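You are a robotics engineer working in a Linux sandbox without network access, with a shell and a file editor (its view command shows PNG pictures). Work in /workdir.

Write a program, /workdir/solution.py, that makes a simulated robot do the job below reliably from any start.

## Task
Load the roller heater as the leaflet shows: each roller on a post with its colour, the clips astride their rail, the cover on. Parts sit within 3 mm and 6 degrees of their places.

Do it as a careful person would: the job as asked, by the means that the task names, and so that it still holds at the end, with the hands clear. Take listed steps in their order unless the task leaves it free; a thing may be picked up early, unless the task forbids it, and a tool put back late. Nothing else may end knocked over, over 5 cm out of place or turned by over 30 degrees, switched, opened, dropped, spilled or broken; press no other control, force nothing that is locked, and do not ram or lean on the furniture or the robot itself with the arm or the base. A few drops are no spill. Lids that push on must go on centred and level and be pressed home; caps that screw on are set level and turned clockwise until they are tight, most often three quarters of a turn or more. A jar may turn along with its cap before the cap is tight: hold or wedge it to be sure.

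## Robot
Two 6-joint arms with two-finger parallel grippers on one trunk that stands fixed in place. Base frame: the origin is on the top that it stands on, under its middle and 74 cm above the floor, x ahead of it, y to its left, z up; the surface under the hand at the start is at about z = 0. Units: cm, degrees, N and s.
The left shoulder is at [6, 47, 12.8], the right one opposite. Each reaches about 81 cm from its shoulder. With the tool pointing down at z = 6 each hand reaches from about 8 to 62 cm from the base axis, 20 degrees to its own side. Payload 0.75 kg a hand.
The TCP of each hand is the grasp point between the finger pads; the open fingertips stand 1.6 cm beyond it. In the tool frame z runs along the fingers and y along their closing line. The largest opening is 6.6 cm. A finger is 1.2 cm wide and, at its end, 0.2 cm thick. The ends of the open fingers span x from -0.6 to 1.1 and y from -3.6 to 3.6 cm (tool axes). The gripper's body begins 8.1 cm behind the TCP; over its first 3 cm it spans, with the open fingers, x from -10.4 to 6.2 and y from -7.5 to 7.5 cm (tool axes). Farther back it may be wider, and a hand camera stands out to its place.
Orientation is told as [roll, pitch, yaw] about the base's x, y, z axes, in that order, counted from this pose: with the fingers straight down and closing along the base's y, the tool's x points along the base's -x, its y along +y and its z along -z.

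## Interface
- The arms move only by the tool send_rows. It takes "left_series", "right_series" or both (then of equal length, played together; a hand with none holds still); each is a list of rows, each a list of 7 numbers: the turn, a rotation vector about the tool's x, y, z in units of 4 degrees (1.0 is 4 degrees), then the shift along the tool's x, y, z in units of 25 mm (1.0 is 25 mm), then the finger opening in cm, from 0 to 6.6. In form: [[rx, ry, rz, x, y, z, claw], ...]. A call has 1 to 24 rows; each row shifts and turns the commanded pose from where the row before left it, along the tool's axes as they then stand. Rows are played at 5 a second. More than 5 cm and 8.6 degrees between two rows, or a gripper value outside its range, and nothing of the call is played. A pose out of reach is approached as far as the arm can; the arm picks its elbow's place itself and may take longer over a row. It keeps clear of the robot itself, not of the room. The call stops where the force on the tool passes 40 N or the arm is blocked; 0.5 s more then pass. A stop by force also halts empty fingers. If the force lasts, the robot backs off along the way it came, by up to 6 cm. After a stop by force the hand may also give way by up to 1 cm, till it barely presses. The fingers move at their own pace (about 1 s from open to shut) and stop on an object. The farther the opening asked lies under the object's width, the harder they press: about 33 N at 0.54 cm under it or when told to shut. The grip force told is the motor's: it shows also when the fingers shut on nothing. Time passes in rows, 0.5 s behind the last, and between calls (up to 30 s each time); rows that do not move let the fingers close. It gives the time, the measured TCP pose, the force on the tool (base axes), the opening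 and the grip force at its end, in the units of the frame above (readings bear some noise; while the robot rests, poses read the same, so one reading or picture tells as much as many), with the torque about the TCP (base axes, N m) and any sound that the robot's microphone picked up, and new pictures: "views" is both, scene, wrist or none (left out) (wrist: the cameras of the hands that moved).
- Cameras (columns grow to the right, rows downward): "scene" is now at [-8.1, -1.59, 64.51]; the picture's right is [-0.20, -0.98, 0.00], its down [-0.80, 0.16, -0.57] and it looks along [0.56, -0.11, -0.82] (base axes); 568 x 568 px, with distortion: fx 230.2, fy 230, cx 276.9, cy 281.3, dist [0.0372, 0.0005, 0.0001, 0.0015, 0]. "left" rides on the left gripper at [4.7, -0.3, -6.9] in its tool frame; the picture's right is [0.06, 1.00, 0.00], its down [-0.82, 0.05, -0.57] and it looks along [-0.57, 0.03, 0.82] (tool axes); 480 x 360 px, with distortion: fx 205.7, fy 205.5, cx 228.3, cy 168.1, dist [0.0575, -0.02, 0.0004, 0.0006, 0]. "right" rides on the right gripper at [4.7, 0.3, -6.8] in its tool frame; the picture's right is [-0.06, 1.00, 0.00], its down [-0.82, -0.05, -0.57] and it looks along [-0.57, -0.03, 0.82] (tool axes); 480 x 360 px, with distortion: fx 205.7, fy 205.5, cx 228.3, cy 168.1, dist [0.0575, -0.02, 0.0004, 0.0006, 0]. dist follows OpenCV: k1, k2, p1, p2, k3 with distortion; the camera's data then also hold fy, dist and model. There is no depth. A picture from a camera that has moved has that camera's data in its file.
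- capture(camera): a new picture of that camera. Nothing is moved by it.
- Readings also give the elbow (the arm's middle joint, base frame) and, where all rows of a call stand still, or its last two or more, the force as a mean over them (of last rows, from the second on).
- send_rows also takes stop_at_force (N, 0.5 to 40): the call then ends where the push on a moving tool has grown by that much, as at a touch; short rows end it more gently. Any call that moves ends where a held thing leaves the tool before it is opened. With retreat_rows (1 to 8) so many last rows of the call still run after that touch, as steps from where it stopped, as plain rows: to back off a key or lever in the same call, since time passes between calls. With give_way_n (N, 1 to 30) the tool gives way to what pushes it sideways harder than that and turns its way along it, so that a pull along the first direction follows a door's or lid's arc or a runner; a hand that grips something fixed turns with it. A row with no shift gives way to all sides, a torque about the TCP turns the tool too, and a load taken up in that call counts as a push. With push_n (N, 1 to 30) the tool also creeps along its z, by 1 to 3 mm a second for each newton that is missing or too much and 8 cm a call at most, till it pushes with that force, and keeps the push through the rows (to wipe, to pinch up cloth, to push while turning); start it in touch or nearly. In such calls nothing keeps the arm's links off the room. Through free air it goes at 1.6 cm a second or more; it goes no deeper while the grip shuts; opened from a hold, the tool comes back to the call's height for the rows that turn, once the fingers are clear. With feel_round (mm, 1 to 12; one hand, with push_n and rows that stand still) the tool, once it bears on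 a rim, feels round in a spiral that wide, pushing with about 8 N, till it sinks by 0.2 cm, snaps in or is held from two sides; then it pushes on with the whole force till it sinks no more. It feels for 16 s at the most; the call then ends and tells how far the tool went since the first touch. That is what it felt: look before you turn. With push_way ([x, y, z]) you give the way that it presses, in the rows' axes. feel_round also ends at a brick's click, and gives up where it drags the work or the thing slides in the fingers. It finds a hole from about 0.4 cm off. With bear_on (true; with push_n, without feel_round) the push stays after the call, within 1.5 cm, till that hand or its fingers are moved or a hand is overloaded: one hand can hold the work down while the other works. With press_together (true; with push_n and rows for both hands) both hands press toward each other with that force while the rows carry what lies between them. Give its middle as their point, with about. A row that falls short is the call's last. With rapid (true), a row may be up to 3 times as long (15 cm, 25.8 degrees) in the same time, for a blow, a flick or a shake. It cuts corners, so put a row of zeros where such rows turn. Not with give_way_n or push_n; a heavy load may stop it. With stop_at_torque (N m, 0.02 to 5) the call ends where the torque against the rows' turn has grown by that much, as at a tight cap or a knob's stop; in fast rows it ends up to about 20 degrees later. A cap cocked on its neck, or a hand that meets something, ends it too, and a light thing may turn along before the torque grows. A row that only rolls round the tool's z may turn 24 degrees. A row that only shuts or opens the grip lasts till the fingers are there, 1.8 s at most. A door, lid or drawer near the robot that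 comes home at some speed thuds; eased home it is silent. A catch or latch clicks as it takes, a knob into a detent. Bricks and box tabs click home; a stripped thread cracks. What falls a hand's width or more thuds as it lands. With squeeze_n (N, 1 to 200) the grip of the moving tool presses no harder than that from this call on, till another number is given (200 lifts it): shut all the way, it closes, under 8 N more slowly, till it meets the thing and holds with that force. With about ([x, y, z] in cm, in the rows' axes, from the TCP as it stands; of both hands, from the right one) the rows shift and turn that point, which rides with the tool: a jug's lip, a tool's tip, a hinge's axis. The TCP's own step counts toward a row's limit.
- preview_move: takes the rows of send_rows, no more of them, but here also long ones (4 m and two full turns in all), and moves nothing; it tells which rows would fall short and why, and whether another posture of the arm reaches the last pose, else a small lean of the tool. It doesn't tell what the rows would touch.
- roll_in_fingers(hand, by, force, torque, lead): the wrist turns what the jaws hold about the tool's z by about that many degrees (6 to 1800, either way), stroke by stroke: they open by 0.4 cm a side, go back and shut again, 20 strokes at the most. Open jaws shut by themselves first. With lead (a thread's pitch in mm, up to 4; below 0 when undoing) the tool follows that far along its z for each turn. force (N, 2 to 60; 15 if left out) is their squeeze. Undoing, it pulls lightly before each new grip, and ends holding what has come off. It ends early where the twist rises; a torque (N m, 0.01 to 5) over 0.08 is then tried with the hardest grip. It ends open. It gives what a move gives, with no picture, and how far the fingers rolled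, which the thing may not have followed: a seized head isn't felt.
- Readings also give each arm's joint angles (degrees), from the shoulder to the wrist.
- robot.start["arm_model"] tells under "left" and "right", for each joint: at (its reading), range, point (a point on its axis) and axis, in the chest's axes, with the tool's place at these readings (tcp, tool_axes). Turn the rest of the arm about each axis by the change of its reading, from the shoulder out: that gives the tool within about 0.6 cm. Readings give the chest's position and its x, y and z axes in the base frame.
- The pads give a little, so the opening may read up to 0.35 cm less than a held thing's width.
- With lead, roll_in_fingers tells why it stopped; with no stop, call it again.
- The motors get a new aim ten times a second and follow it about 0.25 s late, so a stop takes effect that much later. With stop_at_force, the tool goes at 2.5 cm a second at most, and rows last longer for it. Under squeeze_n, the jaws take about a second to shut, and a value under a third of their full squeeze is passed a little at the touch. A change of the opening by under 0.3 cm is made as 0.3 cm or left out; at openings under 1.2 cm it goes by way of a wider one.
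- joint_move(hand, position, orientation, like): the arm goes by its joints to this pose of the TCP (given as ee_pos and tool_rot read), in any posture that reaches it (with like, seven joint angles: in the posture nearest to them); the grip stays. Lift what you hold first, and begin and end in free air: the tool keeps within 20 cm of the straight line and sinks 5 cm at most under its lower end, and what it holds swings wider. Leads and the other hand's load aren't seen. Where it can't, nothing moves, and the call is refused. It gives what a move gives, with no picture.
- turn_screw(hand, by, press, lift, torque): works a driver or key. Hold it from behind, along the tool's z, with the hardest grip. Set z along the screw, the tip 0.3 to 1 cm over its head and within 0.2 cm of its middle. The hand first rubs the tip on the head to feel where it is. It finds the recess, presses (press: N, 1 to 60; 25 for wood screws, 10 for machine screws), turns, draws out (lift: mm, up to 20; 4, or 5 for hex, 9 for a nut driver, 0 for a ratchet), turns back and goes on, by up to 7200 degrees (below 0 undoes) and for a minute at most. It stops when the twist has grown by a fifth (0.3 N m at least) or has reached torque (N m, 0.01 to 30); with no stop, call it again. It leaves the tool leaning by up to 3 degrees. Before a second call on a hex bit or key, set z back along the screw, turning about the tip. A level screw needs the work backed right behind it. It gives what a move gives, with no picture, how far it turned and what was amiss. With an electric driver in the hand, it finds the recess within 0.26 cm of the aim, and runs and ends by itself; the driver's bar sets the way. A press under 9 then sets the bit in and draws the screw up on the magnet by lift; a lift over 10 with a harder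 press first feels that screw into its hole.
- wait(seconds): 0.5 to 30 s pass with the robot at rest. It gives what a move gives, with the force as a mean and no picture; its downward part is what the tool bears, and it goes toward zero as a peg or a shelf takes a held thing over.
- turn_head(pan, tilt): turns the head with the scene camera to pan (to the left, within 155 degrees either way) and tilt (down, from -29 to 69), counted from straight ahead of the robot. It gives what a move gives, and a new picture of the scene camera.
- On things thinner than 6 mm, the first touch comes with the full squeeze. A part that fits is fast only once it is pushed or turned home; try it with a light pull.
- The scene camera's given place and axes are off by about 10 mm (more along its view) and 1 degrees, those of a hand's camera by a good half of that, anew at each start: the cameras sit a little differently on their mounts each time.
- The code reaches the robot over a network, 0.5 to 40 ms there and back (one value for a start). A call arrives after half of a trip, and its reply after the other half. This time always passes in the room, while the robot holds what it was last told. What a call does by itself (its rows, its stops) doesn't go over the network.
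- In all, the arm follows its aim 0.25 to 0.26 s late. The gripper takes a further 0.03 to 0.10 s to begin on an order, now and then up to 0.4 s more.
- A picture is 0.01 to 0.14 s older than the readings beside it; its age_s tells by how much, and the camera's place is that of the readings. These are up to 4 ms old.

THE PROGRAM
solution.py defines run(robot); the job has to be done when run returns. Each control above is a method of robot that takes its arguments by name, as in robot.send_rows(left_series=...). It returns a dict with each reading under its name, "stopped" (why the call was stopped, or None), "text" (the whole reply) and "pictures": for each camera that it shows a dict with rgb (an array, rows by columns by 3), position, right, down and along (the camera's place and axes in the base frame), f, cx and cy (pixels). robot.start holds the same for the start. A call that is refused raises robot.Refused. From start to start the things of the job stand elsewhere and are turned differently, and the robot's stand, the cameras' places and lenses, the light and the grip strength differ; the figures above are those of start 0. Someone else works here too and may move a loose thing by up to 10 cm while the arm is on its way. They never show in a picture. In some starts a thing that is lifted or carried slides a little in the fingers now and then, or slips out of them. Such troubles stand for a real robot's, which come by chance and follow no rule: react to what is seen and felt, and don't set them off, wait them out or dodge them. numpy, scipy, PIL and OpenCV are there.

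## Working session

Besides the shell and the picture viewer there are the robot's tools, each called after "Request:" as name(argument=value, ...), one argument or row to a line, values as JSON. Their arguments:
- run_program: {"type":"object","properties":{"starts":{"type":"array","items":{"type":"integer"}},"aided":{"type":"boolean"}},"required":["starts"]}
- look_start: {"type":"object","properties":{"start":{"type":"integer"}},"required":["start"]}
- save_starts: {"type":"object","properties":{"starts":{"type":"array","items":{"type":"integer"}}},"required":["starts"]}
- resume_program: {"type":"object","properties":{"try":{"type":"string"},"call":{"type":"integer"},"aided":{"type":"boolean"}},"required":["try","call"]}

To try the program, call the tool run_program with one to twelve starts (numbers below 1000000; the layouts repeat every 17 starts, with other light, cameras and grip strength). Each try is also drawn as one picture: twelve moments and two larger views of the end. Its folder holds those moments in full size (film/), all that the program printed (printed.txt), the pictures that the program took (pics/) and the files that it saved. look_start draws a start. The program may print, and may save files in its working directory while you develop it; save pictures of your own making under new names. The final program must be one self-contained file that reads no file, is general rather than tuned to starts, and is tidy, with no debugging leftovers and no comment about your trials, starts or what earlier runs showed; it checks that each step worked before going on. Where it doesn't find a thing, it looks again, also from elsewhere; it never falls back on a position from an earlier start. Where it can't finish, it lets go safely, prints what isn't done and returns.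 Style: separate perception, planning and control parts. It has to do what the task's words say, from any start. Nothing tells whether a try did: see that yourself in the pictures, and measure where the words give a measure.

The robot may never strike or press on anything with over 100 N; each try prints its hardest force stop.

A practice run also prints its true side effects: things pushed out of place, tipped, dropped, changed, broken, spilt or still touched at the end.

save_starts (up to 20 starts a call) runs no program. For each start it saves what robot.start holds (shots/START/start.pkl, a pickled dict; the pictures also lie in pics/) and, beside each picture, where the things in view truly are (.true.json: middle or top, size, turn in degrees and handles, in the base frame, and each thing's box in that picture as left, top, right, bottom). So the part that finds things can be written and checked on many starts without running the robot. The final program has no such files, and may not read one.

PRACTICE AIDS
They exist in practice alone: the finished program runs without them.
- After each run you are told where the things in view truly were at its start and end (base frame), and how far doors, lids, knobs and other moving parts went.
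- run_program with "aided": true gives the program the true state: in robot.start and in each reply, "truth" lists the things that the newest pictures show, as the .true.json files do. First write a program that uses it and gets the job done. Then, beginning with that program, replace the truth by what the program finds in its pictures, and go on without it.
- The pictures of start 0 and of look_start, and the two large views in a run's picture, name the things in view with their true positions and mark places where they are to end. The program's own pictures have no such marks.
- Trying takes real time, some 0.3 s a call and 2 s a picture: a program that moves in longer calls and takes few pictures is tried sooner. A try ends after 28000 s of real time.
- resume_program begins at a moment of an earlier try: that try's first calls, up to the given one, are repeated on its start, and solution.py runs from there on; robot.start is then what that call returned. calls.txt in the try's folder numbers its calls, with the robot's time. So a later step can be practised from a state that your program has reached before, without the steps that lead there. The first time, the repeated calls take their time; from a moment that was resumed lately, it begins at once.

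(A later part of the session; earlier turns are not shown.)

```bash
cd /workdir && cat src/30*
```

```text
# ---- The things of the job --------------------------------------------------
# Each has its origin in the middle of its foot. The heater's x points to the clip rail,
# a clip's x runs across its rail, and the cover's x runs along its handle.

RIM_TOP, DECK_TOP, RAIL_TOP, POST_TOP = 4.3, 5.0, 7.2, 9.6
RAIL_X, ROLLER_HEIGHT, COVER_TOP = 10.4, 6.2, 8.2
POST_RADIUS = {PURPLE: 1.0, PINK: 0.72, GREEN: 0.47}


def roller_shape(colour, radius):
    shape, low, high, top = Shape(), 0.53, ROLLER_HEIGHT - 0.55, ROLLER_HEIGHT
    shape.cylinder(0, 0, 0, low, 0.97 * radius, WHITE)
    shape.cylinder(0, 0, low, high, 0.98 * radius, colour)
    shape.cylinder(0, 0, high, top, radius, WHITE)
    shape.cylinder(0, 0, top, top + 0.01, 0.484 * radius, colour)
    shape.circle(top * Z, 0.484 * radius, 32, 0 * Z, colour)
    shape.circle(top * Z, radius, 28, Z, WHITE, beyond=[NOTHING])
    shape.circle(high * Z, radius, 40, 0 * Z, WHITE, beyond=[colour])
    shape.circle(low * Z, 0.98 * radius, 40, 0 * Z, colour)
    shape.flanks(0, 0, low + 0.2, high - 0.3, 0.98 * radius, 16, colour)
    return shape.finish()


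def clip_shape():
    shape = Shape()

    def slab(a, b, half_thick, half_long, y=0.0):
        a, b = np.array([a[0], y, a[1]]), np.array([b[0], y, b[1]])
        along = unit(b - a)
        shape.box((a + b) / 2, (np.linalg.norm(b - a) / 2 + 0.12, half_long, half_thick), YELLOW, spacing=0.24,
                  R=np.c_[along, Y, np.cross(along, Y)])

    slab((-0.49, 2.53), (0.49, 2.53), 0.16, 1.2)
    for s in (-1, 1):
        slab((s * 0.49, 2.53), (s * 1.06, 1.71), 0.16, 1.2)
        slab((s * 1.06, 1.71), (s * 1.06, 0.89), 0.16, 1.2)
        slab((s * 0.45, 2.63), (s * 0.8, 3.72), 0.125, 0.79)
        for y in np.linspace(-0.99, 0.99, 4):
            slab((s * 1.06, 0.89), (s * 0.57, 0.19), 0.16, 0.21, y)
    return shape.finish()


def cover_shape():
    shape = Shape()
    shape.box((0, 0, COVER_TOP + 1.0), (3.52, 0.78, 1.0), MAROON, spacing=0.21, rounding=0.21)
    half, wall, top = np.array([13.22, 7.2, 0]), 0.14, 8.07 * Z
    for out in (X, Y, -X, -Y):
        along = np.cross(Z, out)
        middle, reach = out * half, along * (half - 0.5)
        shape.box(middle + (top - wall * out) / 2, np.abs(along * half + (top + wall * out) / 2), CLEAR)
        for offset, faces in ((top, (out, Z)), (0, (out, -Z)), (-wall * out, (-out, -Z))):
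            shape.line(middle + offset - reach, middle + offset + reach, int(np.abs(reach).sum() / 0.25), *faces, CLEAR)
    return shape.finish()


Grasp = namedtuple("Grasp", "tool pinch width makeshift")
ALL_ROUND = range(-175, 180, 10)


def grasps(width, depth, height, yaw=0, pitches=(0, 8, 16, 24)):
    """Tool poses in a part's frame that pinch it at that height, that far from the TCP along the fingers.

    Grasps from all round are makeshift: they serve only to put the part down somewhere else.
    """
    pinch, tools = np.array([0.28, 0, depth]), [tool_pose((0, 0, 0), yaw, pitch) for pitch in pitches]
    return [Grasp(shifted(tool, height * Z - apply(tool, pinch)), pinch, width, pitches is ALL_ROUND) for tool in tools]


class Kind:
    """A sort of part.

    blocks      its bulk, as (half x, half y, radius, top) of rounded prisms
    entry       the height over its seat at which it meets its post, rail or deck
    rests       the ways that it can lie on the table, other than upright
    resistance  the force that it may take to get past the entry
    lean        the tilt on its seat beyond which it is set right
    easy        the hand's tilt at its seat that costs 1 in a plan
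    turns       the turns about its axis that leave it as it is
    """

    def __init__(self, name, stuff, shape, blocks, grasps, entry, rests=(), resistance=7, lean=3.0, easy=35):
        self.name, self.stuff, self.shape, self.blocks = name, stuff, shape, np.array(blocks, float)
        self.grasps, self.entry, self.resistance, self.lean, self.easy = grasps, entry, resistance, lean, easy
        self.round, self.height = not self.blocks[:, :2].any(), self.blocks[:, 3].max()
        self.turns = np.array([upright(0, 0, 0, angle) for angle in range(0, 360, 10 if self.round else 180)])
        lying = [pose(R, -R @ shape.middle) for R in rests]
        self.rests = [shifted(T, -self.span(T)[0] * Z) for T in lying]

    def corners(self, place):
        """Points that mark out the part's bulk."""
        ring = np.array([turn(2, angle)[:, 0] for angle in range(0, 360, 30)])
        bulk = [np.sign(ring.round(3)) * [half_x, half_y, 0] + radius * ring + z * Z
                for (half_x, half_y, radius, top), low in zip(self.blocks, (0, self.blocks[0, 3])) for z in (low, top)]
        return apply(place, np.concatenate(bulk))

    def span(self, place):
        """The heights of the part's lowest and highest points."""
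        heights = self.corners(place)[:, 2]
        return heights.min(), heights.max()


def roller_kind(name, colour, radius):
    width, height = 2 * radius - 0.17, ROLLER_HEIGHT - 2.1
    return Kind(name, colour, roller_shape(colour, radius), [(0, 0, radius, ROLLER_HEIGHT)],
                grasps(width, 1.7, height) + grasps(width, 1.15, height, 0, ALL_ROUND), POST_TOP - DECK_TOP,
                rests=[turn(1, 90)])


ROLLERS = LARGE, MEDIUM, SMALL = (roller_kind("large purple roller", PURPLE, 1.85),
                                  roller_kind("medium pink roller", PINK, 1.415),
                                  roller_kind("small green roller", GREEN, 1.125))
CLIP = Kind("clip", YELLOW, clip_shape(), [(1.22, 1.2, 0, 2.4), (0.95, 0.8, 0, 3.85)],
            grasps(1.65, 0.42, 3.8, 90) + grasps(2.3, 1.2, 2.25, 0, ALL_ROUND) + grasps(2.3, 1.4, 1.45, 90, ALL_ROUND),
            RAIL_TOP - DECK_TOP, rests=[turn(0, 90), turn(1, 98)], resistance=26, easy=18)
COVER = Kind("cover", MAROON, cover_shape(), [(13.3, 7.3, 0, COVER_TOP), (3.5, 0.8, 0, COVER_TOP + 2)],
             grasps(1.45, 1.1, COVER_TOP + 1.1), DECK_TOP - RIM_TOP, lean=1.2)
KINDS = (*ROLLERS, CLIP, COVER)  # in the leaflet's order

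# What goes where, in the heater's frame.
SLOTS = ([(LARGE, upright(-10.2 + 5.0 * k, 3.5, DECK_TOP)) for k in range(4)]
         + [(MEDIUM, upright(-10.6 + 3.8 * k, -3.8, DECK_TOP)) for k in range(3)]
         + [(SMALL, upright(0.5 + 3.1 * k, -3.8, DECK_TOP)) for k in range(3)]
         + [(CLIP, upright(RAIL_X, -4.5 + 3.0 * k, DECK_TOP)) for k in range(4)]
         + [(COVER, upright(0, 0, RIM_TOP))])


@functools.lru_cache(maxsize=4)
def heater_shape(loaded=frozenset()):
    shape = Shape()
    shape.box((0, 0, RIM_TOP / 2), (13.5, 7.5, RIM_TOP / 2), WHITE)
    shape.box((0, 0, (RIM_TOP + DECK_TOP) / 2), (12.9, 6.9, (DECK_TOP - RIM_TOP) / 2), DARK, spacing=0.45,
              rounding=0.26, beyond=[NOTHING, WHITE])
    shape.box((RAIL_X, 0, (DECK_TOP + RAIL_TOP) / 2), (0.26, 6.1, (RAIL_TOP - DECK_TOP) / 2 - 0.02), WHITE,
              spacing=0.45, rounding=0.05, beyond=[DARK])
    for k in range(-2, 3):
        shape.box((RAIL_X, 3.02 * k, DECK_TOP + 0.4), (0.79, 0.145, 0.4), WHITE, spacing=0.2, rounding=0.05,
                  beyond=[DARK])
    for slot, (kind, seat) in enumerate(SLOTS):
        x, y, z = seat[:3, 3]
        if kind.round and slot in loaded:
            for _, _, low, high, radius, stuff in kind.shape.cylinders.T:
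                shape.cylinder(x, y, z + low, z + high, radius + 0.1 * (low < ROLLER_HEIGHT), stuff)
            shape.circle((x, y, z + ROLLER_HEIGHT), radius, 12, 0 * Z, kind.stuff, slack=0.2)
        elif kind.round:
            ring, post = kind.blocks[0, 2] + 0.16, POST_RADIUS[kind.stuff]
            shape.cylinder(x, y, z, z + 0.02, ring, kind.stuff)
            shape.cylinder(x, y, z, POST_TOP, post + 0.03, METAL)
            shape.circle(seat[:3, 3] + 0.02 * Z, ring, 28, 0 * Z, kind.stuff, beyond=[DARK])
            shape.flanks(x, y, z + 2.5, POST_TOP - 0.7, post, 4, METAL, beyond=[DARK])
        elif kind is CLIP and slot in loaded:
            for half_x, half_y, _, top in kind.blocks:
                shape.box((x, y, z + top / 2), (half_x + 0.1, half_y + 0.1, top / 2), YELLOW)
    return shape.finish()


# ---- The hand ---------------------------------------------------------------

TIP_NEAR, TIP_FAR = np.array([0.81, 0.03, 1.78]), np.array([-0.18, 0.0, 1.69])
OUTER_EDGE, INNER_EDGE = np.array([0.188, 0.483, -1.0]), np.array([-0.369, 0.103, -1.0])


def on_finger(points, side, opening):
    return (np.asarray(points) + opening / 2 * Y) * [1, side, 1]


def finger_shape(opening):
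    """The edges of both fingers that the hand's camera sees."""
    shape = Shape()
    for side in (-1, 1):
        near, far, outer, inner = on_finger([TIP_NEAR, TIP_FAR, TIP_NEAR + 3 * OUTER_EDGE,
                                             TIP_FAR + 3.7 * INNER_EDGE], side, opening)
        shape.line(near, outer, 20, X + Z, X + Z, DARK)
        shape.line(near, far, 7, -side * Y, -side * Y, DARK)
        shape.line(far, inner, 24, -side * Y - X, -side * Y - X, DARK)
    return shape.finish()


def finger_outline(side, opening):
    """A polygon round all that one finger may hide from the hand's camera."""
    knee, root = TIP_NEAR + 3.9 * OUTER_EDGE, TIP_FAR + 10.5 * INNER_EDGE
    return on_finger([root, TIP_FAR, TIP_NEAR, knee, knee + [0.3, 14, 0], root + 14 * Y], side, opening)


@functools.lru_cache(maxsize=None)
def hand_points(opening):
    """Points on the fingers, and a little outside the rest of the hand, for clearance checks."""
    points = []
    for back, side in itertools.product((0, 0.6, 1.2, 1.8, 2.4, 3, 3.6, 4.4, 5.2, 6, 7.5), (-1, 1)):
        xs = np.linspace(max(TIP_FAR[0] - 0.4 * back, -2.6), min(TIP_NEAR[0] + 0.05 * back * (back + 1), 2.7), 3)
        ys = (back * INNER_EDGE[1], min(0.12 + 0.44 * back, 2.7))
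        points += [on_finger((x, y, 1.75 - back), side, opening) for x in xs for y in ys]
    points += itertools.product((-2.6, 2.6), np.linspace(-7.8, 7.8, 7), [-6.7])  # the fingers' rail
    points += [(x, y, z) for x, z in ((4.0, -7.0), (5.6, -6.3), (6.8, -7.6)) for y in (-1.2, 1.2)]  # the camera
    points += [(x, y, z) for x, z in ((-6, -10), (-10.9, -8.7), (-12.5, -11.2)) for y in (-2.6, 0, 2.6)]  # a bracket
    points += itertools.product((-4, 4), (-3.5, 3.5), (-12, -17, -22))  # the wrist
    return np.array(points)
```

```bash
cd /workdir && cat src/40* src/45* src/50* src/55*
```

```text
# =============================================================================
# Perception
# =============================================================================

# Hue range and the saturation over which a colour fades in.
HUES = {PURPLE: (258, 314, 0.15, 0.4), PINK: (318, 368, 0.1, 0.3), GREEN: (135, 205, 0.15, 0.4),
        YELLOW: (28, 64, 0.42, 0.9), MAROON: (294, 366, 0.12, 0.35)}


def ramp(value, low, high):
    return np.clip((value - low) / (high - low), 0, 1)


def likeness(rgb, stuff):
    """How much each pixel of a two-dimensional array looks like that stuff."""
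    if stuff == CLEAR:
        return (rgb[..., 2] - rgb[..., 1]) / 25
    if stuff not in HUES:
        return np.log(rgb.mean(-1) + 10) * (-2 if stuff == DARK else 2)
    hue, saturation, value = np.moveaxis(cv2.cvtColor(rgb, cv2.COLOR_RGB2HSV), -1, 0)
    first, last, pale, full = HUES[stuff]
    inside = (last - first) / 2 - np.abs(wrap(hue - (first + last) / 2))
    colourful = ramp(saturation * value, 4, 12) * ramp(saturation, 0.08, 0.2)
    if stuff == YELLOW:  # wood is as yellow only where it is paler
        saturation = saturation + 0.016 * (hue - 32)
    like = ramp(inside, -3, 5) * ramp(saturation, pale, full) * colourful
    return like - np.log(rgb[..., 1] / 150 + 0.1) if stuff == MAROON else like


class View:
    """An undistorted picture, the camera's pose, and how far that pose may be off."""

    def __init__(self, picture, camera, doubt):
        height, width = picture["rgb"].shape[:2]
        self.focal = np.array([picture["f"], picture.get("fy", picture["f"])], float)
        self.centre = np.array([picture["cx"], picture["cy"]], float)
        K = np.array([[self.focal[0], 0, self.centre[0]], [0, self.focal[1], self.centre[1]], [0, 0, 1]])
        u, v = cv2.initUndistortRectifyMap(K, np.array(picture.get("dist", [0.0] * 5), float), None, K,
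                                           (width, height), cv2.CV_32FC1)
        self.rgb = cv2.remap(picture["rgb"].astype(np.float32), u, v, cv2.INTER_CUBIC,
                             borderMode=cv2.BORDER_REPLICATE).clip(0, 255)
        self.blind = ((u < 1) | (v < 1) | (u > width - 2) | (v > height - 2)).astype(np.float32)
        self.camera, self.doubt, self.maps = camera, doubt, {}

    @property
    def eye(self):
        return self.camera[:3, 3]

    def project(self, points):
        seen = apply(inverse(self.camera), points)
        return seen[..., :2] / np.maximum(seen[..., 2:], 0.05) * self.focal + self.centre

    def unproject(self, pixels, height):
        """Where the rays through these pixels meet a level plane."""
        flat = (np.asarray(pixels, float) - self.centre) / self.focal
        rays = np.concatenate([flat, np.ones_like(flat[..., :1])], -1) @ self.camera[:3, :3].T
        return self.eye + rays * (height - self.eye[2]) / np.minimum(rays[..., 2:], -1e-3)

    def sample(self, image, pixels, outside=0.0):
        pixels = np.clip(pixels, -1e4, 1e4).astype(np.float32)
        return cv2.remap(image, pixels[..., 0], pixels[..., 1], cv2.INTER_LINEAR,
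                         borderMode=cv2.BORDER_CONSTANT, borderValue=outside)

    def hidden(self, pixels):
        return self.sample(self.blind, pixels, outside=1.0) > 0.01

    def map_of(self, stuff):
        if stuff not in self.maps:
            self.maps[stuff] = likeness(cv2.GaussianBlur(self.rgb, (0, 0), 0.7), stuff)
        return self.maps[stuff]

    def mask(self, outline, margin=3, convex=False):
        """Leave out what lies within this outline of points, or within their hull."""
        pixels = np.clip(self.project(outline), -3000, 3000).round().astype(np.int32)
        pixels = cv2.convexHull(pixels) if convex else pixels
        cv2.fillPoly(self.blind, [pixels], 1.0)
        cv2.polylines(self.blind, [pixels], True, 1.0, 2 * margin)

    def without(self, stuff, things):
        """A copy that leaves out where these things, given as (shape, pose), show that stuff."""
        height, width = self.blind.shape
        through = self.unproject(np.stack(np.meshgrid(np.arange(1, width, 3), np.arange(1, height, 3)), -1), 0.0)
        shows = np.zeros(through.shape[:2], np.float32)
        for shape, place in things:
            seen = shape.cast(apply(inverse(place), self.eye), apply(inverse(place), through.reshape(-1, 3)))[1]
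            shows[seen.reshape(shows.shape) == stuff] = 1
        view = copy.copy(self)
        view.blind = np.maximum(self.blind, cv2.resize(cv2.dilate(shows, np.ones((3, 3))), (width, height)))
        return view

    def unveil(self, points):
        """Stretch the contrast so that these points, seen through the milky cover, span dark to white."""
        pixels = self.project(points)[None]
        colours = self.sample(self.rgb, pixels)[~self.hidden(pixels)]
        if len(colours) > 20:
            dark, white = np.percentile(colours, (5, 92), axis=0).astype(np.float32)
            self.rgb, self.maps = (55 + 160 * (self.rgb - dark) / np.maximum(white - dark, 30)).clip(0, 255), {}


class Fit:
    """A shape matched to the edges in a view, from a guessed pose and that guess's covariance."""

    PIXEL_NOISE = 0.8

    def __init__(self, view, shape, guess, doubt, reaches=(10, 6, 4, 2.5), others=()):
        self.view, self.shape, self.pose, self.others = view, shape, guess, others
        carry = adjoint(inverse(guess) @ view.camera)
        prior = np.linalg.inv(doubt + carry @ view.doubt @ carry.T)
        for reach in reaches:
            self.find_edges(reach)
            for _ in range(4):
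                miss, slope = self.misses()
                weight = 1 / (1 + (4 * miss / reach) ** 2) / self.PIXEL_NOISE ** 2
                self.information = slope.T @ (slope * weight[:, None])
                pull = slope.T @ (weight * miss) + prior @ to_twist(inverse(guess) @ self.pose)
                self.pose = self.pose @ from_twist(-np.linalg.solve(self.information + prior, pull))
        self.covariance = np.linalg.inv(self.information + prior)
        self.support = int((np.abs(self.misses()[0]) < 1.0).sum())
        self.share = self.support / max(self.expected, 1)

    def good(self, support, share):
        return self.support >= support and self.share >= share

    def visible_edges(self):
        """The edge points that should show, with their pixels and their outward directions there."""
        view, shape = self.view, self.shape
        eye = apply(inverse(self.pose), view.eye)
        points, normals, shows = shape.outline(eye)
        pixels = view.project(apply(self.pose, points))
        index = np.flatnonzero(shows & ~view.hidden(pixels[None])[0])
        points, normals, pixels = points[index], normals[index], pixels[index]
        distance = np.linalg.norm(points - eye, axis=1)
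        step = normals * (2.0 * distance / view.focal[0])[:, None]
        inner, outer = shape.cast(eye, points - step)[1], shape.cast(eye, points + step)[1]
        keep = ((inner == shape.stuff[index]) | shape.edges_only) & shape.allowed[index, outer]
        for other, place in self.others:
            into = inverse(place) @ self.pose
            for probe in (points - step, points + step):
                depth, stuff = other.cast(apply(into, eye), apply(into, probe))
                keep &= (depth > distance) & (stuff != shape.stuff[index])
        along = unit(view.project(apply(self.pose, points + 0.01 * shape.along[index])) - pixels)
        out = along[:, ::-1] * [1, -1]
        out *= np.sign(((view.project(apply(self.pose, points + 0.01 * normals)) - pixels) * out).sum(1))[:, None]
        return index[keep], pixels[keep], out[keep]

    def find_edges(self, reach):
        """Search across each visible edge for the step where its stuff ends."""
        index, pixels, out = self.visible_edges()
        self.expected, self.index, self.found, self.out = len(index), index, pixels, out
        if not len(index):
            return
        steps = np.arange(-reach - 2.5, reach + 2.51, 0.5)
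        lines = pixels[:, None] + steps[:, None] * out[:, None]
        along = (out[:, ::-1] * [1, -1])[:, None]
        profile = sum(self.view.sample(self.view.rgb, lines + k * along) for k in (-1, 0, 1)) / 3
        profile = cv2.GaussianBlur(profile, (9, 1), 1.4)
        cue = np.zeros(profile.shape[:2], np.float32)
        stuffs = self.shape.stuff[index]
        for stuff in np.unique(stuffs):
            cue[stuffs == stuff] = likeness(profile[stuffs == stuff], stuff)
        jump = np.linalg.norm(profile[:, 2:-4] - profile[:, 4:-2], axis=2)
        drop = ramp(cue[:, :-6] - cue[:, 6:], 0.03, 0.4)
        hidden = self.view.hidden(lines)
        drop[hidden[:, :-6] | hidden[:, 6:]] = 0
        before, here, after = jump[:, :-2], jump[:, 1:-1], jump[:, 2:]
        steps = steps[4:-4]
        strength = np.where((here >= before) & (here >= after), here * drop[:, 1:-1], 0)
        best = np.arange(len(index)), (np.sqrt(strength) * np.exp(-0.5 * (steps / reach) ** 2)).argmax(1)
        offset = steps[best[1]] + 0.25 * (before - after)[best] / np.minimum((before - 2 * here + after)[best], -1e-6)
        keep = strength[best] > np.where(stuffs == CLEAR, 1.2, 2.5)
        self.index, self.found, self.out = index[keep], (pixels + offset[:, None] * out)[keep], out[keep]

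    def misses(self):
        """By how many pixels each edge is missed, and how that changes with a twist of the shape."""
        T = inverse(self.view.camera) @ self.pose
        points = self.shape.outline(inverse(T)[:3, 3])[0][self.index]
        seen = apply(T, points)
        flat, scaled = seen[:, :2] / seen[:, 2:], self.out * self.view.focal
        miss = ((flat * self.view.focal + self.view.centre - self.found) * self.out).sum(1)
        pull = np.c_[scaled, -(scaled * flat).sum(1)] / seen[:, 2:] @ T[:3, :3]
        leeway = np.hypot(1, self.shape.slack[self.index] * self.view.focal[0] / seen[:, 2])
        return miss / leeway, np.c_[np.cross(points, pull), pull] / leeway[:, None]


def grid(radius, step):
    """Level shifts within a disc."""
    ticks = np.arange(-(radius // step), radius // step + 1) * step
    x, y = np.meshgrid(ticks, ticks)
    inside = np.hypot(x, y) <= radius + 1e-6
    return np.c_[x[inside], y[inside], 0 * x[inside]]


def match(view, shape, T, shifts, stuffs):
    """How well the shape's patches of these stuffs agree with the view, at each shift from T."""
    eye = apply(inverse(T), view.eye)
    toward = unit(shape.middle - eye)
    across = unit(np.cross(toward, [0.6, 0.8, 0.01]))
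    ticks = np.linspace(-shape.radius, shape.radius, 25)
    through = shape.middle + np.stack(np.meshgrid(ticks, ticks), -1).reshape(-1, 2) @ [across, np.cross(toward, across)]
    depth, seen = shape.cast(eye, through)
    points = np.where((seen != NOTHING)[:, None], eye + unit(through - eye) * depth[:, None], through)
    solid = ((seen != NOTHING) & (seen != CLEAR)).reshape(25, 25).astype(np.uint8)
    if not solid.any():
        return np.zeros(len(shifts))
    near = cv2.dilate(solid, np.ones((5, 5))).ravel() > 0
    points, seen = points[near], seen[near]
    pixels = view.project(apply(T, points) + shifts[:, None])
    open_to_view = ~view.hidden(pixels)
    weight = open_to_view / np.maximum(open_to_view.sum(1, keepdims=True), 1)
    score = 0
    for stuff in stuffs:
        value, wanted = view.sample(view.map_of(stuff), pixels), (seen == stuff).astype(float)
        mean, share = (weight * value).sum(1), weight @ wanted
        variances = ((weight * value ** 2).sum(1) - mean ** 2 + 0.005) * (share - share ** 2 + 0.002)
        score = score + ((weight * value) @ wanted - mean * share) / np.sqrt(variances)
    return score / len(stuffs) * np.sqrt(ramp(open_to_view.mean(1), 0.0, 0.6))


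def best_shifts(view, shape, starts, shifts, stuffs, count):
    """The best few (score, pose), trying each of the starting poses at each of the shifts."""
    best = []
    for T in starts:
        score = match(view, shape, T, shifts, stuffs)
        best.append((score.max(), shifted(T, shifts[score.argmax()])))
    return sorted(best, key=lambda entry: -entry[0])[:count]


def search(view, shape, starts, radius, step, stuffs, count=1):
    return best_shifts(view, shape, starts, grid(radius, step), stuffs, count)


def turned(T, angles):
    """The pose turned about the vertical through its origin, by each of the angles."""
    return [pose(turn(2, angle) @ T[:3, :3], T[:3, 3]) for angle in angles]


FOOT = 0.5  # about the height at which a loose part stands, on a tray or on the table


def spots(view, stuff, height, radius, ring=None, length=0.0, least=0.3, count=12):
    """Where at that height a disc or a bar of the stuff shows, with none of it in a ring round it."""
    step = 0.2
    x, y = np.meshgrid(np.arange(0, 66, step), np.arange(-70, 70, step))
    pixels = view.project(np.stack([x, y, np.full_like(x, height)], -1))
    value = view.sample(view.map_of(stuff), pixels) * ~view.hidden(pixels)
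    offsets = np.stack(np.meshgrid(*2 * [np.arange(-30, 31) * step]), -1)
    yaws, scores = np.arange(0, 180, 15 if length else 180), []
    for yaw in yaws:
        along, across = np.moveaxis(np.abs(offsets @ turn(2, yaw)[:2, :2]), -1, 0)
        distance = np.hypot(np.maximum(along - length / 2, 0), across)
        kernel = (distance <= radius) / (distance <= radius).sum()
        if ring:
            band = (distance >= ring[0]) & (distance <= ring[1])
            kernel = kernel - 1.3 * band / band.sum()
        scores.append(cv2.filter2D(value, -1, kernel))
    score, found = np.max(scores, 0), []
    while len(found) < count and score.max() > least:
        cell = np.unravel_index(score.argmax(), score.shape)
        found.append((x[cell], y[cell], yaws[np.argmax([each[cell] for each in scores])]))
        score[np.hypot(x - x[cell], y - y[cell]) < 1.8 + length] = 0
    return found


def fit_heater(view, loaded, guess, doubt=spread((0.05, 0.05, 0.3), (0.1, 0.1, 0.03)), reaches=(8, 5, 4, 3)):
    fit = Fit(view, heater_shape(loaded), guess, doubt, reaches)
    return fit if fit.good(20, 0.6) else None


def find_heater(view, loaded, near=None, radius=32.0, swing=180):
    """Search for the heater round a pose, or on the whole table."""
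    shape, stuffs = heater_shape(loaded), (DARK, PURPLE, PINK, GREEN)
    starts = turned(upright(30, 0) if near is None else near, np.arange(-swing, swing, 10) + 5)
    rough = search(view, shape, starts, radius, min(2.0, radius / 5), stuffs, count=4)
    fine = [search(view, shape, turned(T, (-6, -3, 0, 3, 6)), 2.0, 0.4, stuffs)[0] for _, T in rough]
    for score, T in sorted(fine, key=lambda entry: -entry[0])[:2]:
        fit = fit_heater(view, loaded, T, spread((0.05, 0.05, 3), (1, 1, 0.03)), (12, 9, 6, 4, 3, 2.5))
        if score > 0.2 and fit and fit.support >= 70:
            return fit
    return None


def part_doubt(kind, shift, tilt, swing):
    return spread((tilt, tilt, 0.001 if kind.round else swing), shift)


def scored_fit(view, kind, guess, doubt, reaches, others):
    fit = Fit(view, kind.shape, guess, doubt, reaches, others)
    fit.score = match(view, kind.shape, fit.pose, np.zeros((1, 3)), [kind.stuff])[0]
    return fit


def fit_part(view, kind, guess, shift=0.3, tilt=0.3, swing=3.0, reaches=(6, 4, 3, 2.5), others=()):
    """Fit a part that should be within about that shift, tilt and turn of the guess."""
    fit = scored_fit(view, kind, guess, part_doubt(kind, shift, tilt, swing), reaches, others)
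    return fit if fit.good(25, 0.4) and fit.score > 0.4 else None


def best_of(fits):
    return max(filter(None, fits), key=lambda fit: fit.score + fit.share, default=None)


def find_part(view, kind, guess, radius, swing=0, others=()):
    """Search for a part within a radius and a turn of the guess."""
    step = 4 if kind is COVER else 12
    starts = [guess] if kind.round else turned(guess, np.arange(-(swing // step), swing // step + 1) * step)
    rough = search(view, kind.shape, starts, radius, max(0.15, radius / 12), [kind.stuff], count=3)
    return best_of(fit_part(view, kind, T, swing=6, others=others) for score, T in rough if score > 0.35)


def find_seated(view, kind, seat, others):
    """A part on its seat, or some way up its post or rail."""
    play = 0.25 if kind is COVER else 0.1
    return best_of(fit_part(view, kind, shifted(seat, rise * Z), (play, play, 0.3), 0.6 * kind.lean, 2, others=others)
                   for rise in np.arange(0, kind.entry + 0.3, 0.5))


def find_held(view, kind, tool, grasp, others):
    """A part between the fingers, which may have slid or swivelled there."""
    def fit_at(T):
        return fit_part(view, kind, T, 0.25, 2.5, 2.5, (8, 6, 4, 3, 2.5), others)

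    fit = fit_at(tool @ inverse(grasp.tool))
    if fit and fit.score > 0.55 and fit.share > 0.6 and not grasp.makeshift:
        return fit
    slides = grid(1.5, 0.25)[:, :2] @ tool[:3, [0, 2]].T
    swivelled = [tool @ turned_about(inverse(grasp.tool), turn(1, angle), grasp.pinch) for angle in range(-48, 49, 6)]
    return best_of([fit, *(fit_at(T) for _, T in best_shifts(view, kind.shape, swivelled, slides, [kind.stuff], 6))])


def handle_spots(view, foot):
    return spots(view, MAROON, foot + COVER_TOP + 1.3, 0.7, (2.2, 3.0), 5.6, 0.5, 3)


def find_standing(view, kind):
    """The poses of all parts of a kind that stand on the table or on a tray, and how doubtful each is."""
    if kind.round:
        size, radius, swing = kind.blocks[0, 2], 0.4, 0
        places = spots(view, kind.stuff, FOOT + ROLLER_HEIGHT, 0.42 * size, (0.62 * size, 0.92 * size), least=0.2)
    elif kind is CLIP:
        places, radius, swing = spots(view, YELLOW, FOOT + 2.2, 1.1, least=0.5), 1.0, 90
    else:
        places, radius, swing = handle_spots(view, FOOT), 1.5, 12
    found = []
    for x, y, yaw in places:
        fit = find_part(view, kind, upright(x, y, FOOT, yaw), radius, swing)
        if fit and fit.score > 0.55 and fit.share > 0.5 and abs(fit.pose[2, 3] - FOOT) < 1.0:
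            middle = apply(fit.pose, kind.shape.middle)
            x, y, _ = view.unproject(view.project(middle), FOOT + kind.shape.middle[2])
            found.append((upright(x, y, FOOT, yaw_of(fit.pose)), np.trace(fit.covariance[3:, 3:])))
    return found


def find_stains(view, kind, floor):
    """Points at which a part may lie, any way up, on a floor of that height."""
    height = floor + (COVER_TOP if kind is COVER else 0) + 1.3
    places = handle_spots(view, floor) if kind is COVER else spots(view, kind.stuff, height, 0.7, least=0.55)
    return [np.array([x, y, height]) for x, y, _ in places]


def triangulate(views, stuff, near):
    """The middle of the patch of that stuff that the views share round a point."""
    points = near + grid(4.0, 0.25) + np.arange(max(0.8 - near[2], -6), 8, 0.25)[:, None, None] * Z
    votes = 0
    for view in views:
        patches = np.where(view.blind > 0, 0.3, view.map_of(stuff)).astype(np.float32)
        votes = votes + view.sample(cv2.GaussianBlur(patches, (0, 0), 4), view.project(points))
    return points[votes >= 0.9 * votes.max()].mean(0) if votes.max() > 0.45 * len(views) else None


def attitudes(kind):
    """Rotations that cover all ways that a part may lie."""
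    count = np.arange(160 if kind.round else 110)
    tilts = np.degrees(np.arccos(1 - 2 * count / count[-1]))
    return [turn(2, 137.5 * k) @ turn(1, tilt) @ turn(2, spin) for k, tilt in zip(count, tilts)
            for spin in range(0, 180, 180 if kind.round else 20) if kind.rests or tilt < 50]


def fit_jointly(views, kind, guess, others):
    """Fit a part to several views at once. Returns how well it agrees with them, and its pose."""
    carry = adjoint(pose(p=kind.shape.middle))
    loose = carry @ part_doubt(kind, 0.4, 6, 6) @ carry.T
    for reach in (8, 8, 6, 5, 4, 3):
        fits = [Fit(view, kind.shape, guess, loose, [reach], others) for view in views]
        weights = [np.linalg.inv(fit.covariance + spread(0.3, 0.08)) for fit in fits]
        pull = sum(weight @ to_twist(inverse(guess) @ fit.pose) for weight, fit in zip(weights, fits))
        guess = guess @ from_twist(np.linalg.solve(sum(weights), pull))
    fits = [scored_fit(view, kind, guess, spread(0.3, 0.05), [3], others) for view in views]
    return np.average([fit.score + fit.share for fit in fits], weights=[fit.expected + 1 for fit in fits]) / 2, guess


def find_fallen(views, kind, near, others):
    """The pose of a part that lies any way round a point, from several views, or None."""
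    middle = triangulate(views, kind.stuff, near)
    if middle is None:
        return None
    guesses, shifts = [pose(R, middle - R @ kind.shape.middle) for R in attitudes(kind)], grid(0.6, 0.3)
    guesses.sort(key=lambda T: -sum(match(view, kind.shape, T, shifts, [kind.stuff]).max() for view in views))
    for _ in range(2):
        agreement, place = max((fit_jointly(views, kind, T, others) for T in guesses[:16]), key=lambda entry: entry[0])
        guesses = [turned_about(place, place[:3, :3] @ R @ place[:3, :3].T, apply(place, kind.shape.middle))
                   for R in (turn(0, 0), turn(0, 180), turn(2, 90))]
    sunk = max(-kind.span(place)[0], 0)
    return shifted(place, sunk * Z) if agreement > 0.6 and sunk < 1.5 else None


def looks_like_wood(view, points):
    pixels = view.project(points)
    hue, saturation, value = np.moveaxis(cv2.cvtColor(view.sample(view.rgb, pixels), cv2.COLOR_RGB2HSV), -1, 0)
    return (hue > 15) & (hue < 50) & (saturation > 0.27) & (value > 60) & ~view.hidden(pixels)


# ---- Calibration ------------------------------------------------------------

OFFSET_DOUBT = np.array([1.2, 1.2, 1.2, 4.0, 4.0, 4.0])
SLACK_DOUBT = np.r_[np.radians([0.3] * 3), [0.1] * 3]
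CAMERA_DOUBT = spread(0.25, 0.1)
UNCALIBRATED_DOUBT = spread(4.0, 1.2)
SCENE_DOUBT = spread(1.0, (0.7, 0.7, 1.2))


class HandModel:
    """Where a hand and its camera truly are, given the joints' readings."""

    def __init__(self, hand, mount):
        self.hand, self.mount = hand, mount
        self.offsets, self.slack = np.zeros(6), np.eye(4)
        self.doubt = UNCALIBRATED_DOUBT

    def tool(self, q):
        return forward_kinematics(self.hand, q + self.offsets) @ self.slack

    def joints(self, tool):
        return inverse_kinematics(self.hand, tool @ inverse(self.slack)) - self.offsets

    def view(self, picture, q, opening):
        tool = self.tool(q)
        view = View(picture, tool @ self.mount, self.doubt)
        for side in (-1, 1):
            view.mask(apply(tool, finger_outline(side, opening)))
        return view

    def fit_mount(self, picture, opening):
        """Find the camera's place on the hand from the fingers' outline. Tells whether it did."""
        view, shape = View(picture, self.mount, spread(0.4, (0.35, 0.35, 0.6))), finger_shape(opening)
        points, normals, _ = shape.outline(view.eye)
        shifts = np.array(list(itertools.product(np.arange(-1.7, 1.71, 0.13), repeat=3)))[:, None]
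        dark = cv2.GaussianBlur(ramp(view.rgb.max(2), 100, 50), (0, 0), 1.5)
        inside, outside = (view.sample(dark, view.project(shifts + points[::2] + k * normals[::2]))
                           for k in (-0.1, 0.1))
        guess = pose(p=shifts[(inside - outside).mean(1).argmax(), 0])
        fit = Fit(view, shape, guess, spread(0.01, 0.05), (8, 5, 3, 2.5))
        if fit.good(70, 0.7):
            self.mount = inverse(fit.pose) @ self.mount
        return fit.good(70, 0.7)


def calibrate(models, sightings, heater):
    """Fit the joints' offsets to sightings (hand, readings, fit) of the heater.

    Returns the heater's pose and how badly each sighting disagrees, in standard deviations.
    """
    seen, scales = [], []
    for _, _, fit in sightings:
        seen.append(inverse(fit.view.camera) @ fit.pose)
        carry = adjoint(inverse(seen[-1]))
        covariance = np.linalg.inv(fit.information + 1e-3 * np.eye(6)) + carry @ CAMERA_DOUBT @ carry.T
        scales.append(np.linalg.inv(np.linalg.cholesky(covariance)))

    def misses(x):
        for hand, values in zip(HANDS, x[3:].reshape(2, 12)):
            models[hand].offsets, models[hand].slack = values[:6] * OFFSET_DOUBT, from_twist(values[6:] * SLACK_DOUBT)
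        place = upright(x[0], x[1], 0, x[2])
        rows = [scale @ to_twist(inverse(models[hand].tool(q) @ models[hand].mount @ T) @ place)
                for (hand, q, _), T, scale in zip(sightings, seen, scales)]
        return np.concatenate([*rows, x[3:]])

    x = least_squares(misses, np.r_[heater[:2, 3], yaw_of(heater), np.zeros(24)], max_nfev=12).x
    return upright(x[0], x[1], 0, x[2]), np.linalg.norm(misses(x)[:-24].reshape(-1, 6), axis=1)
```

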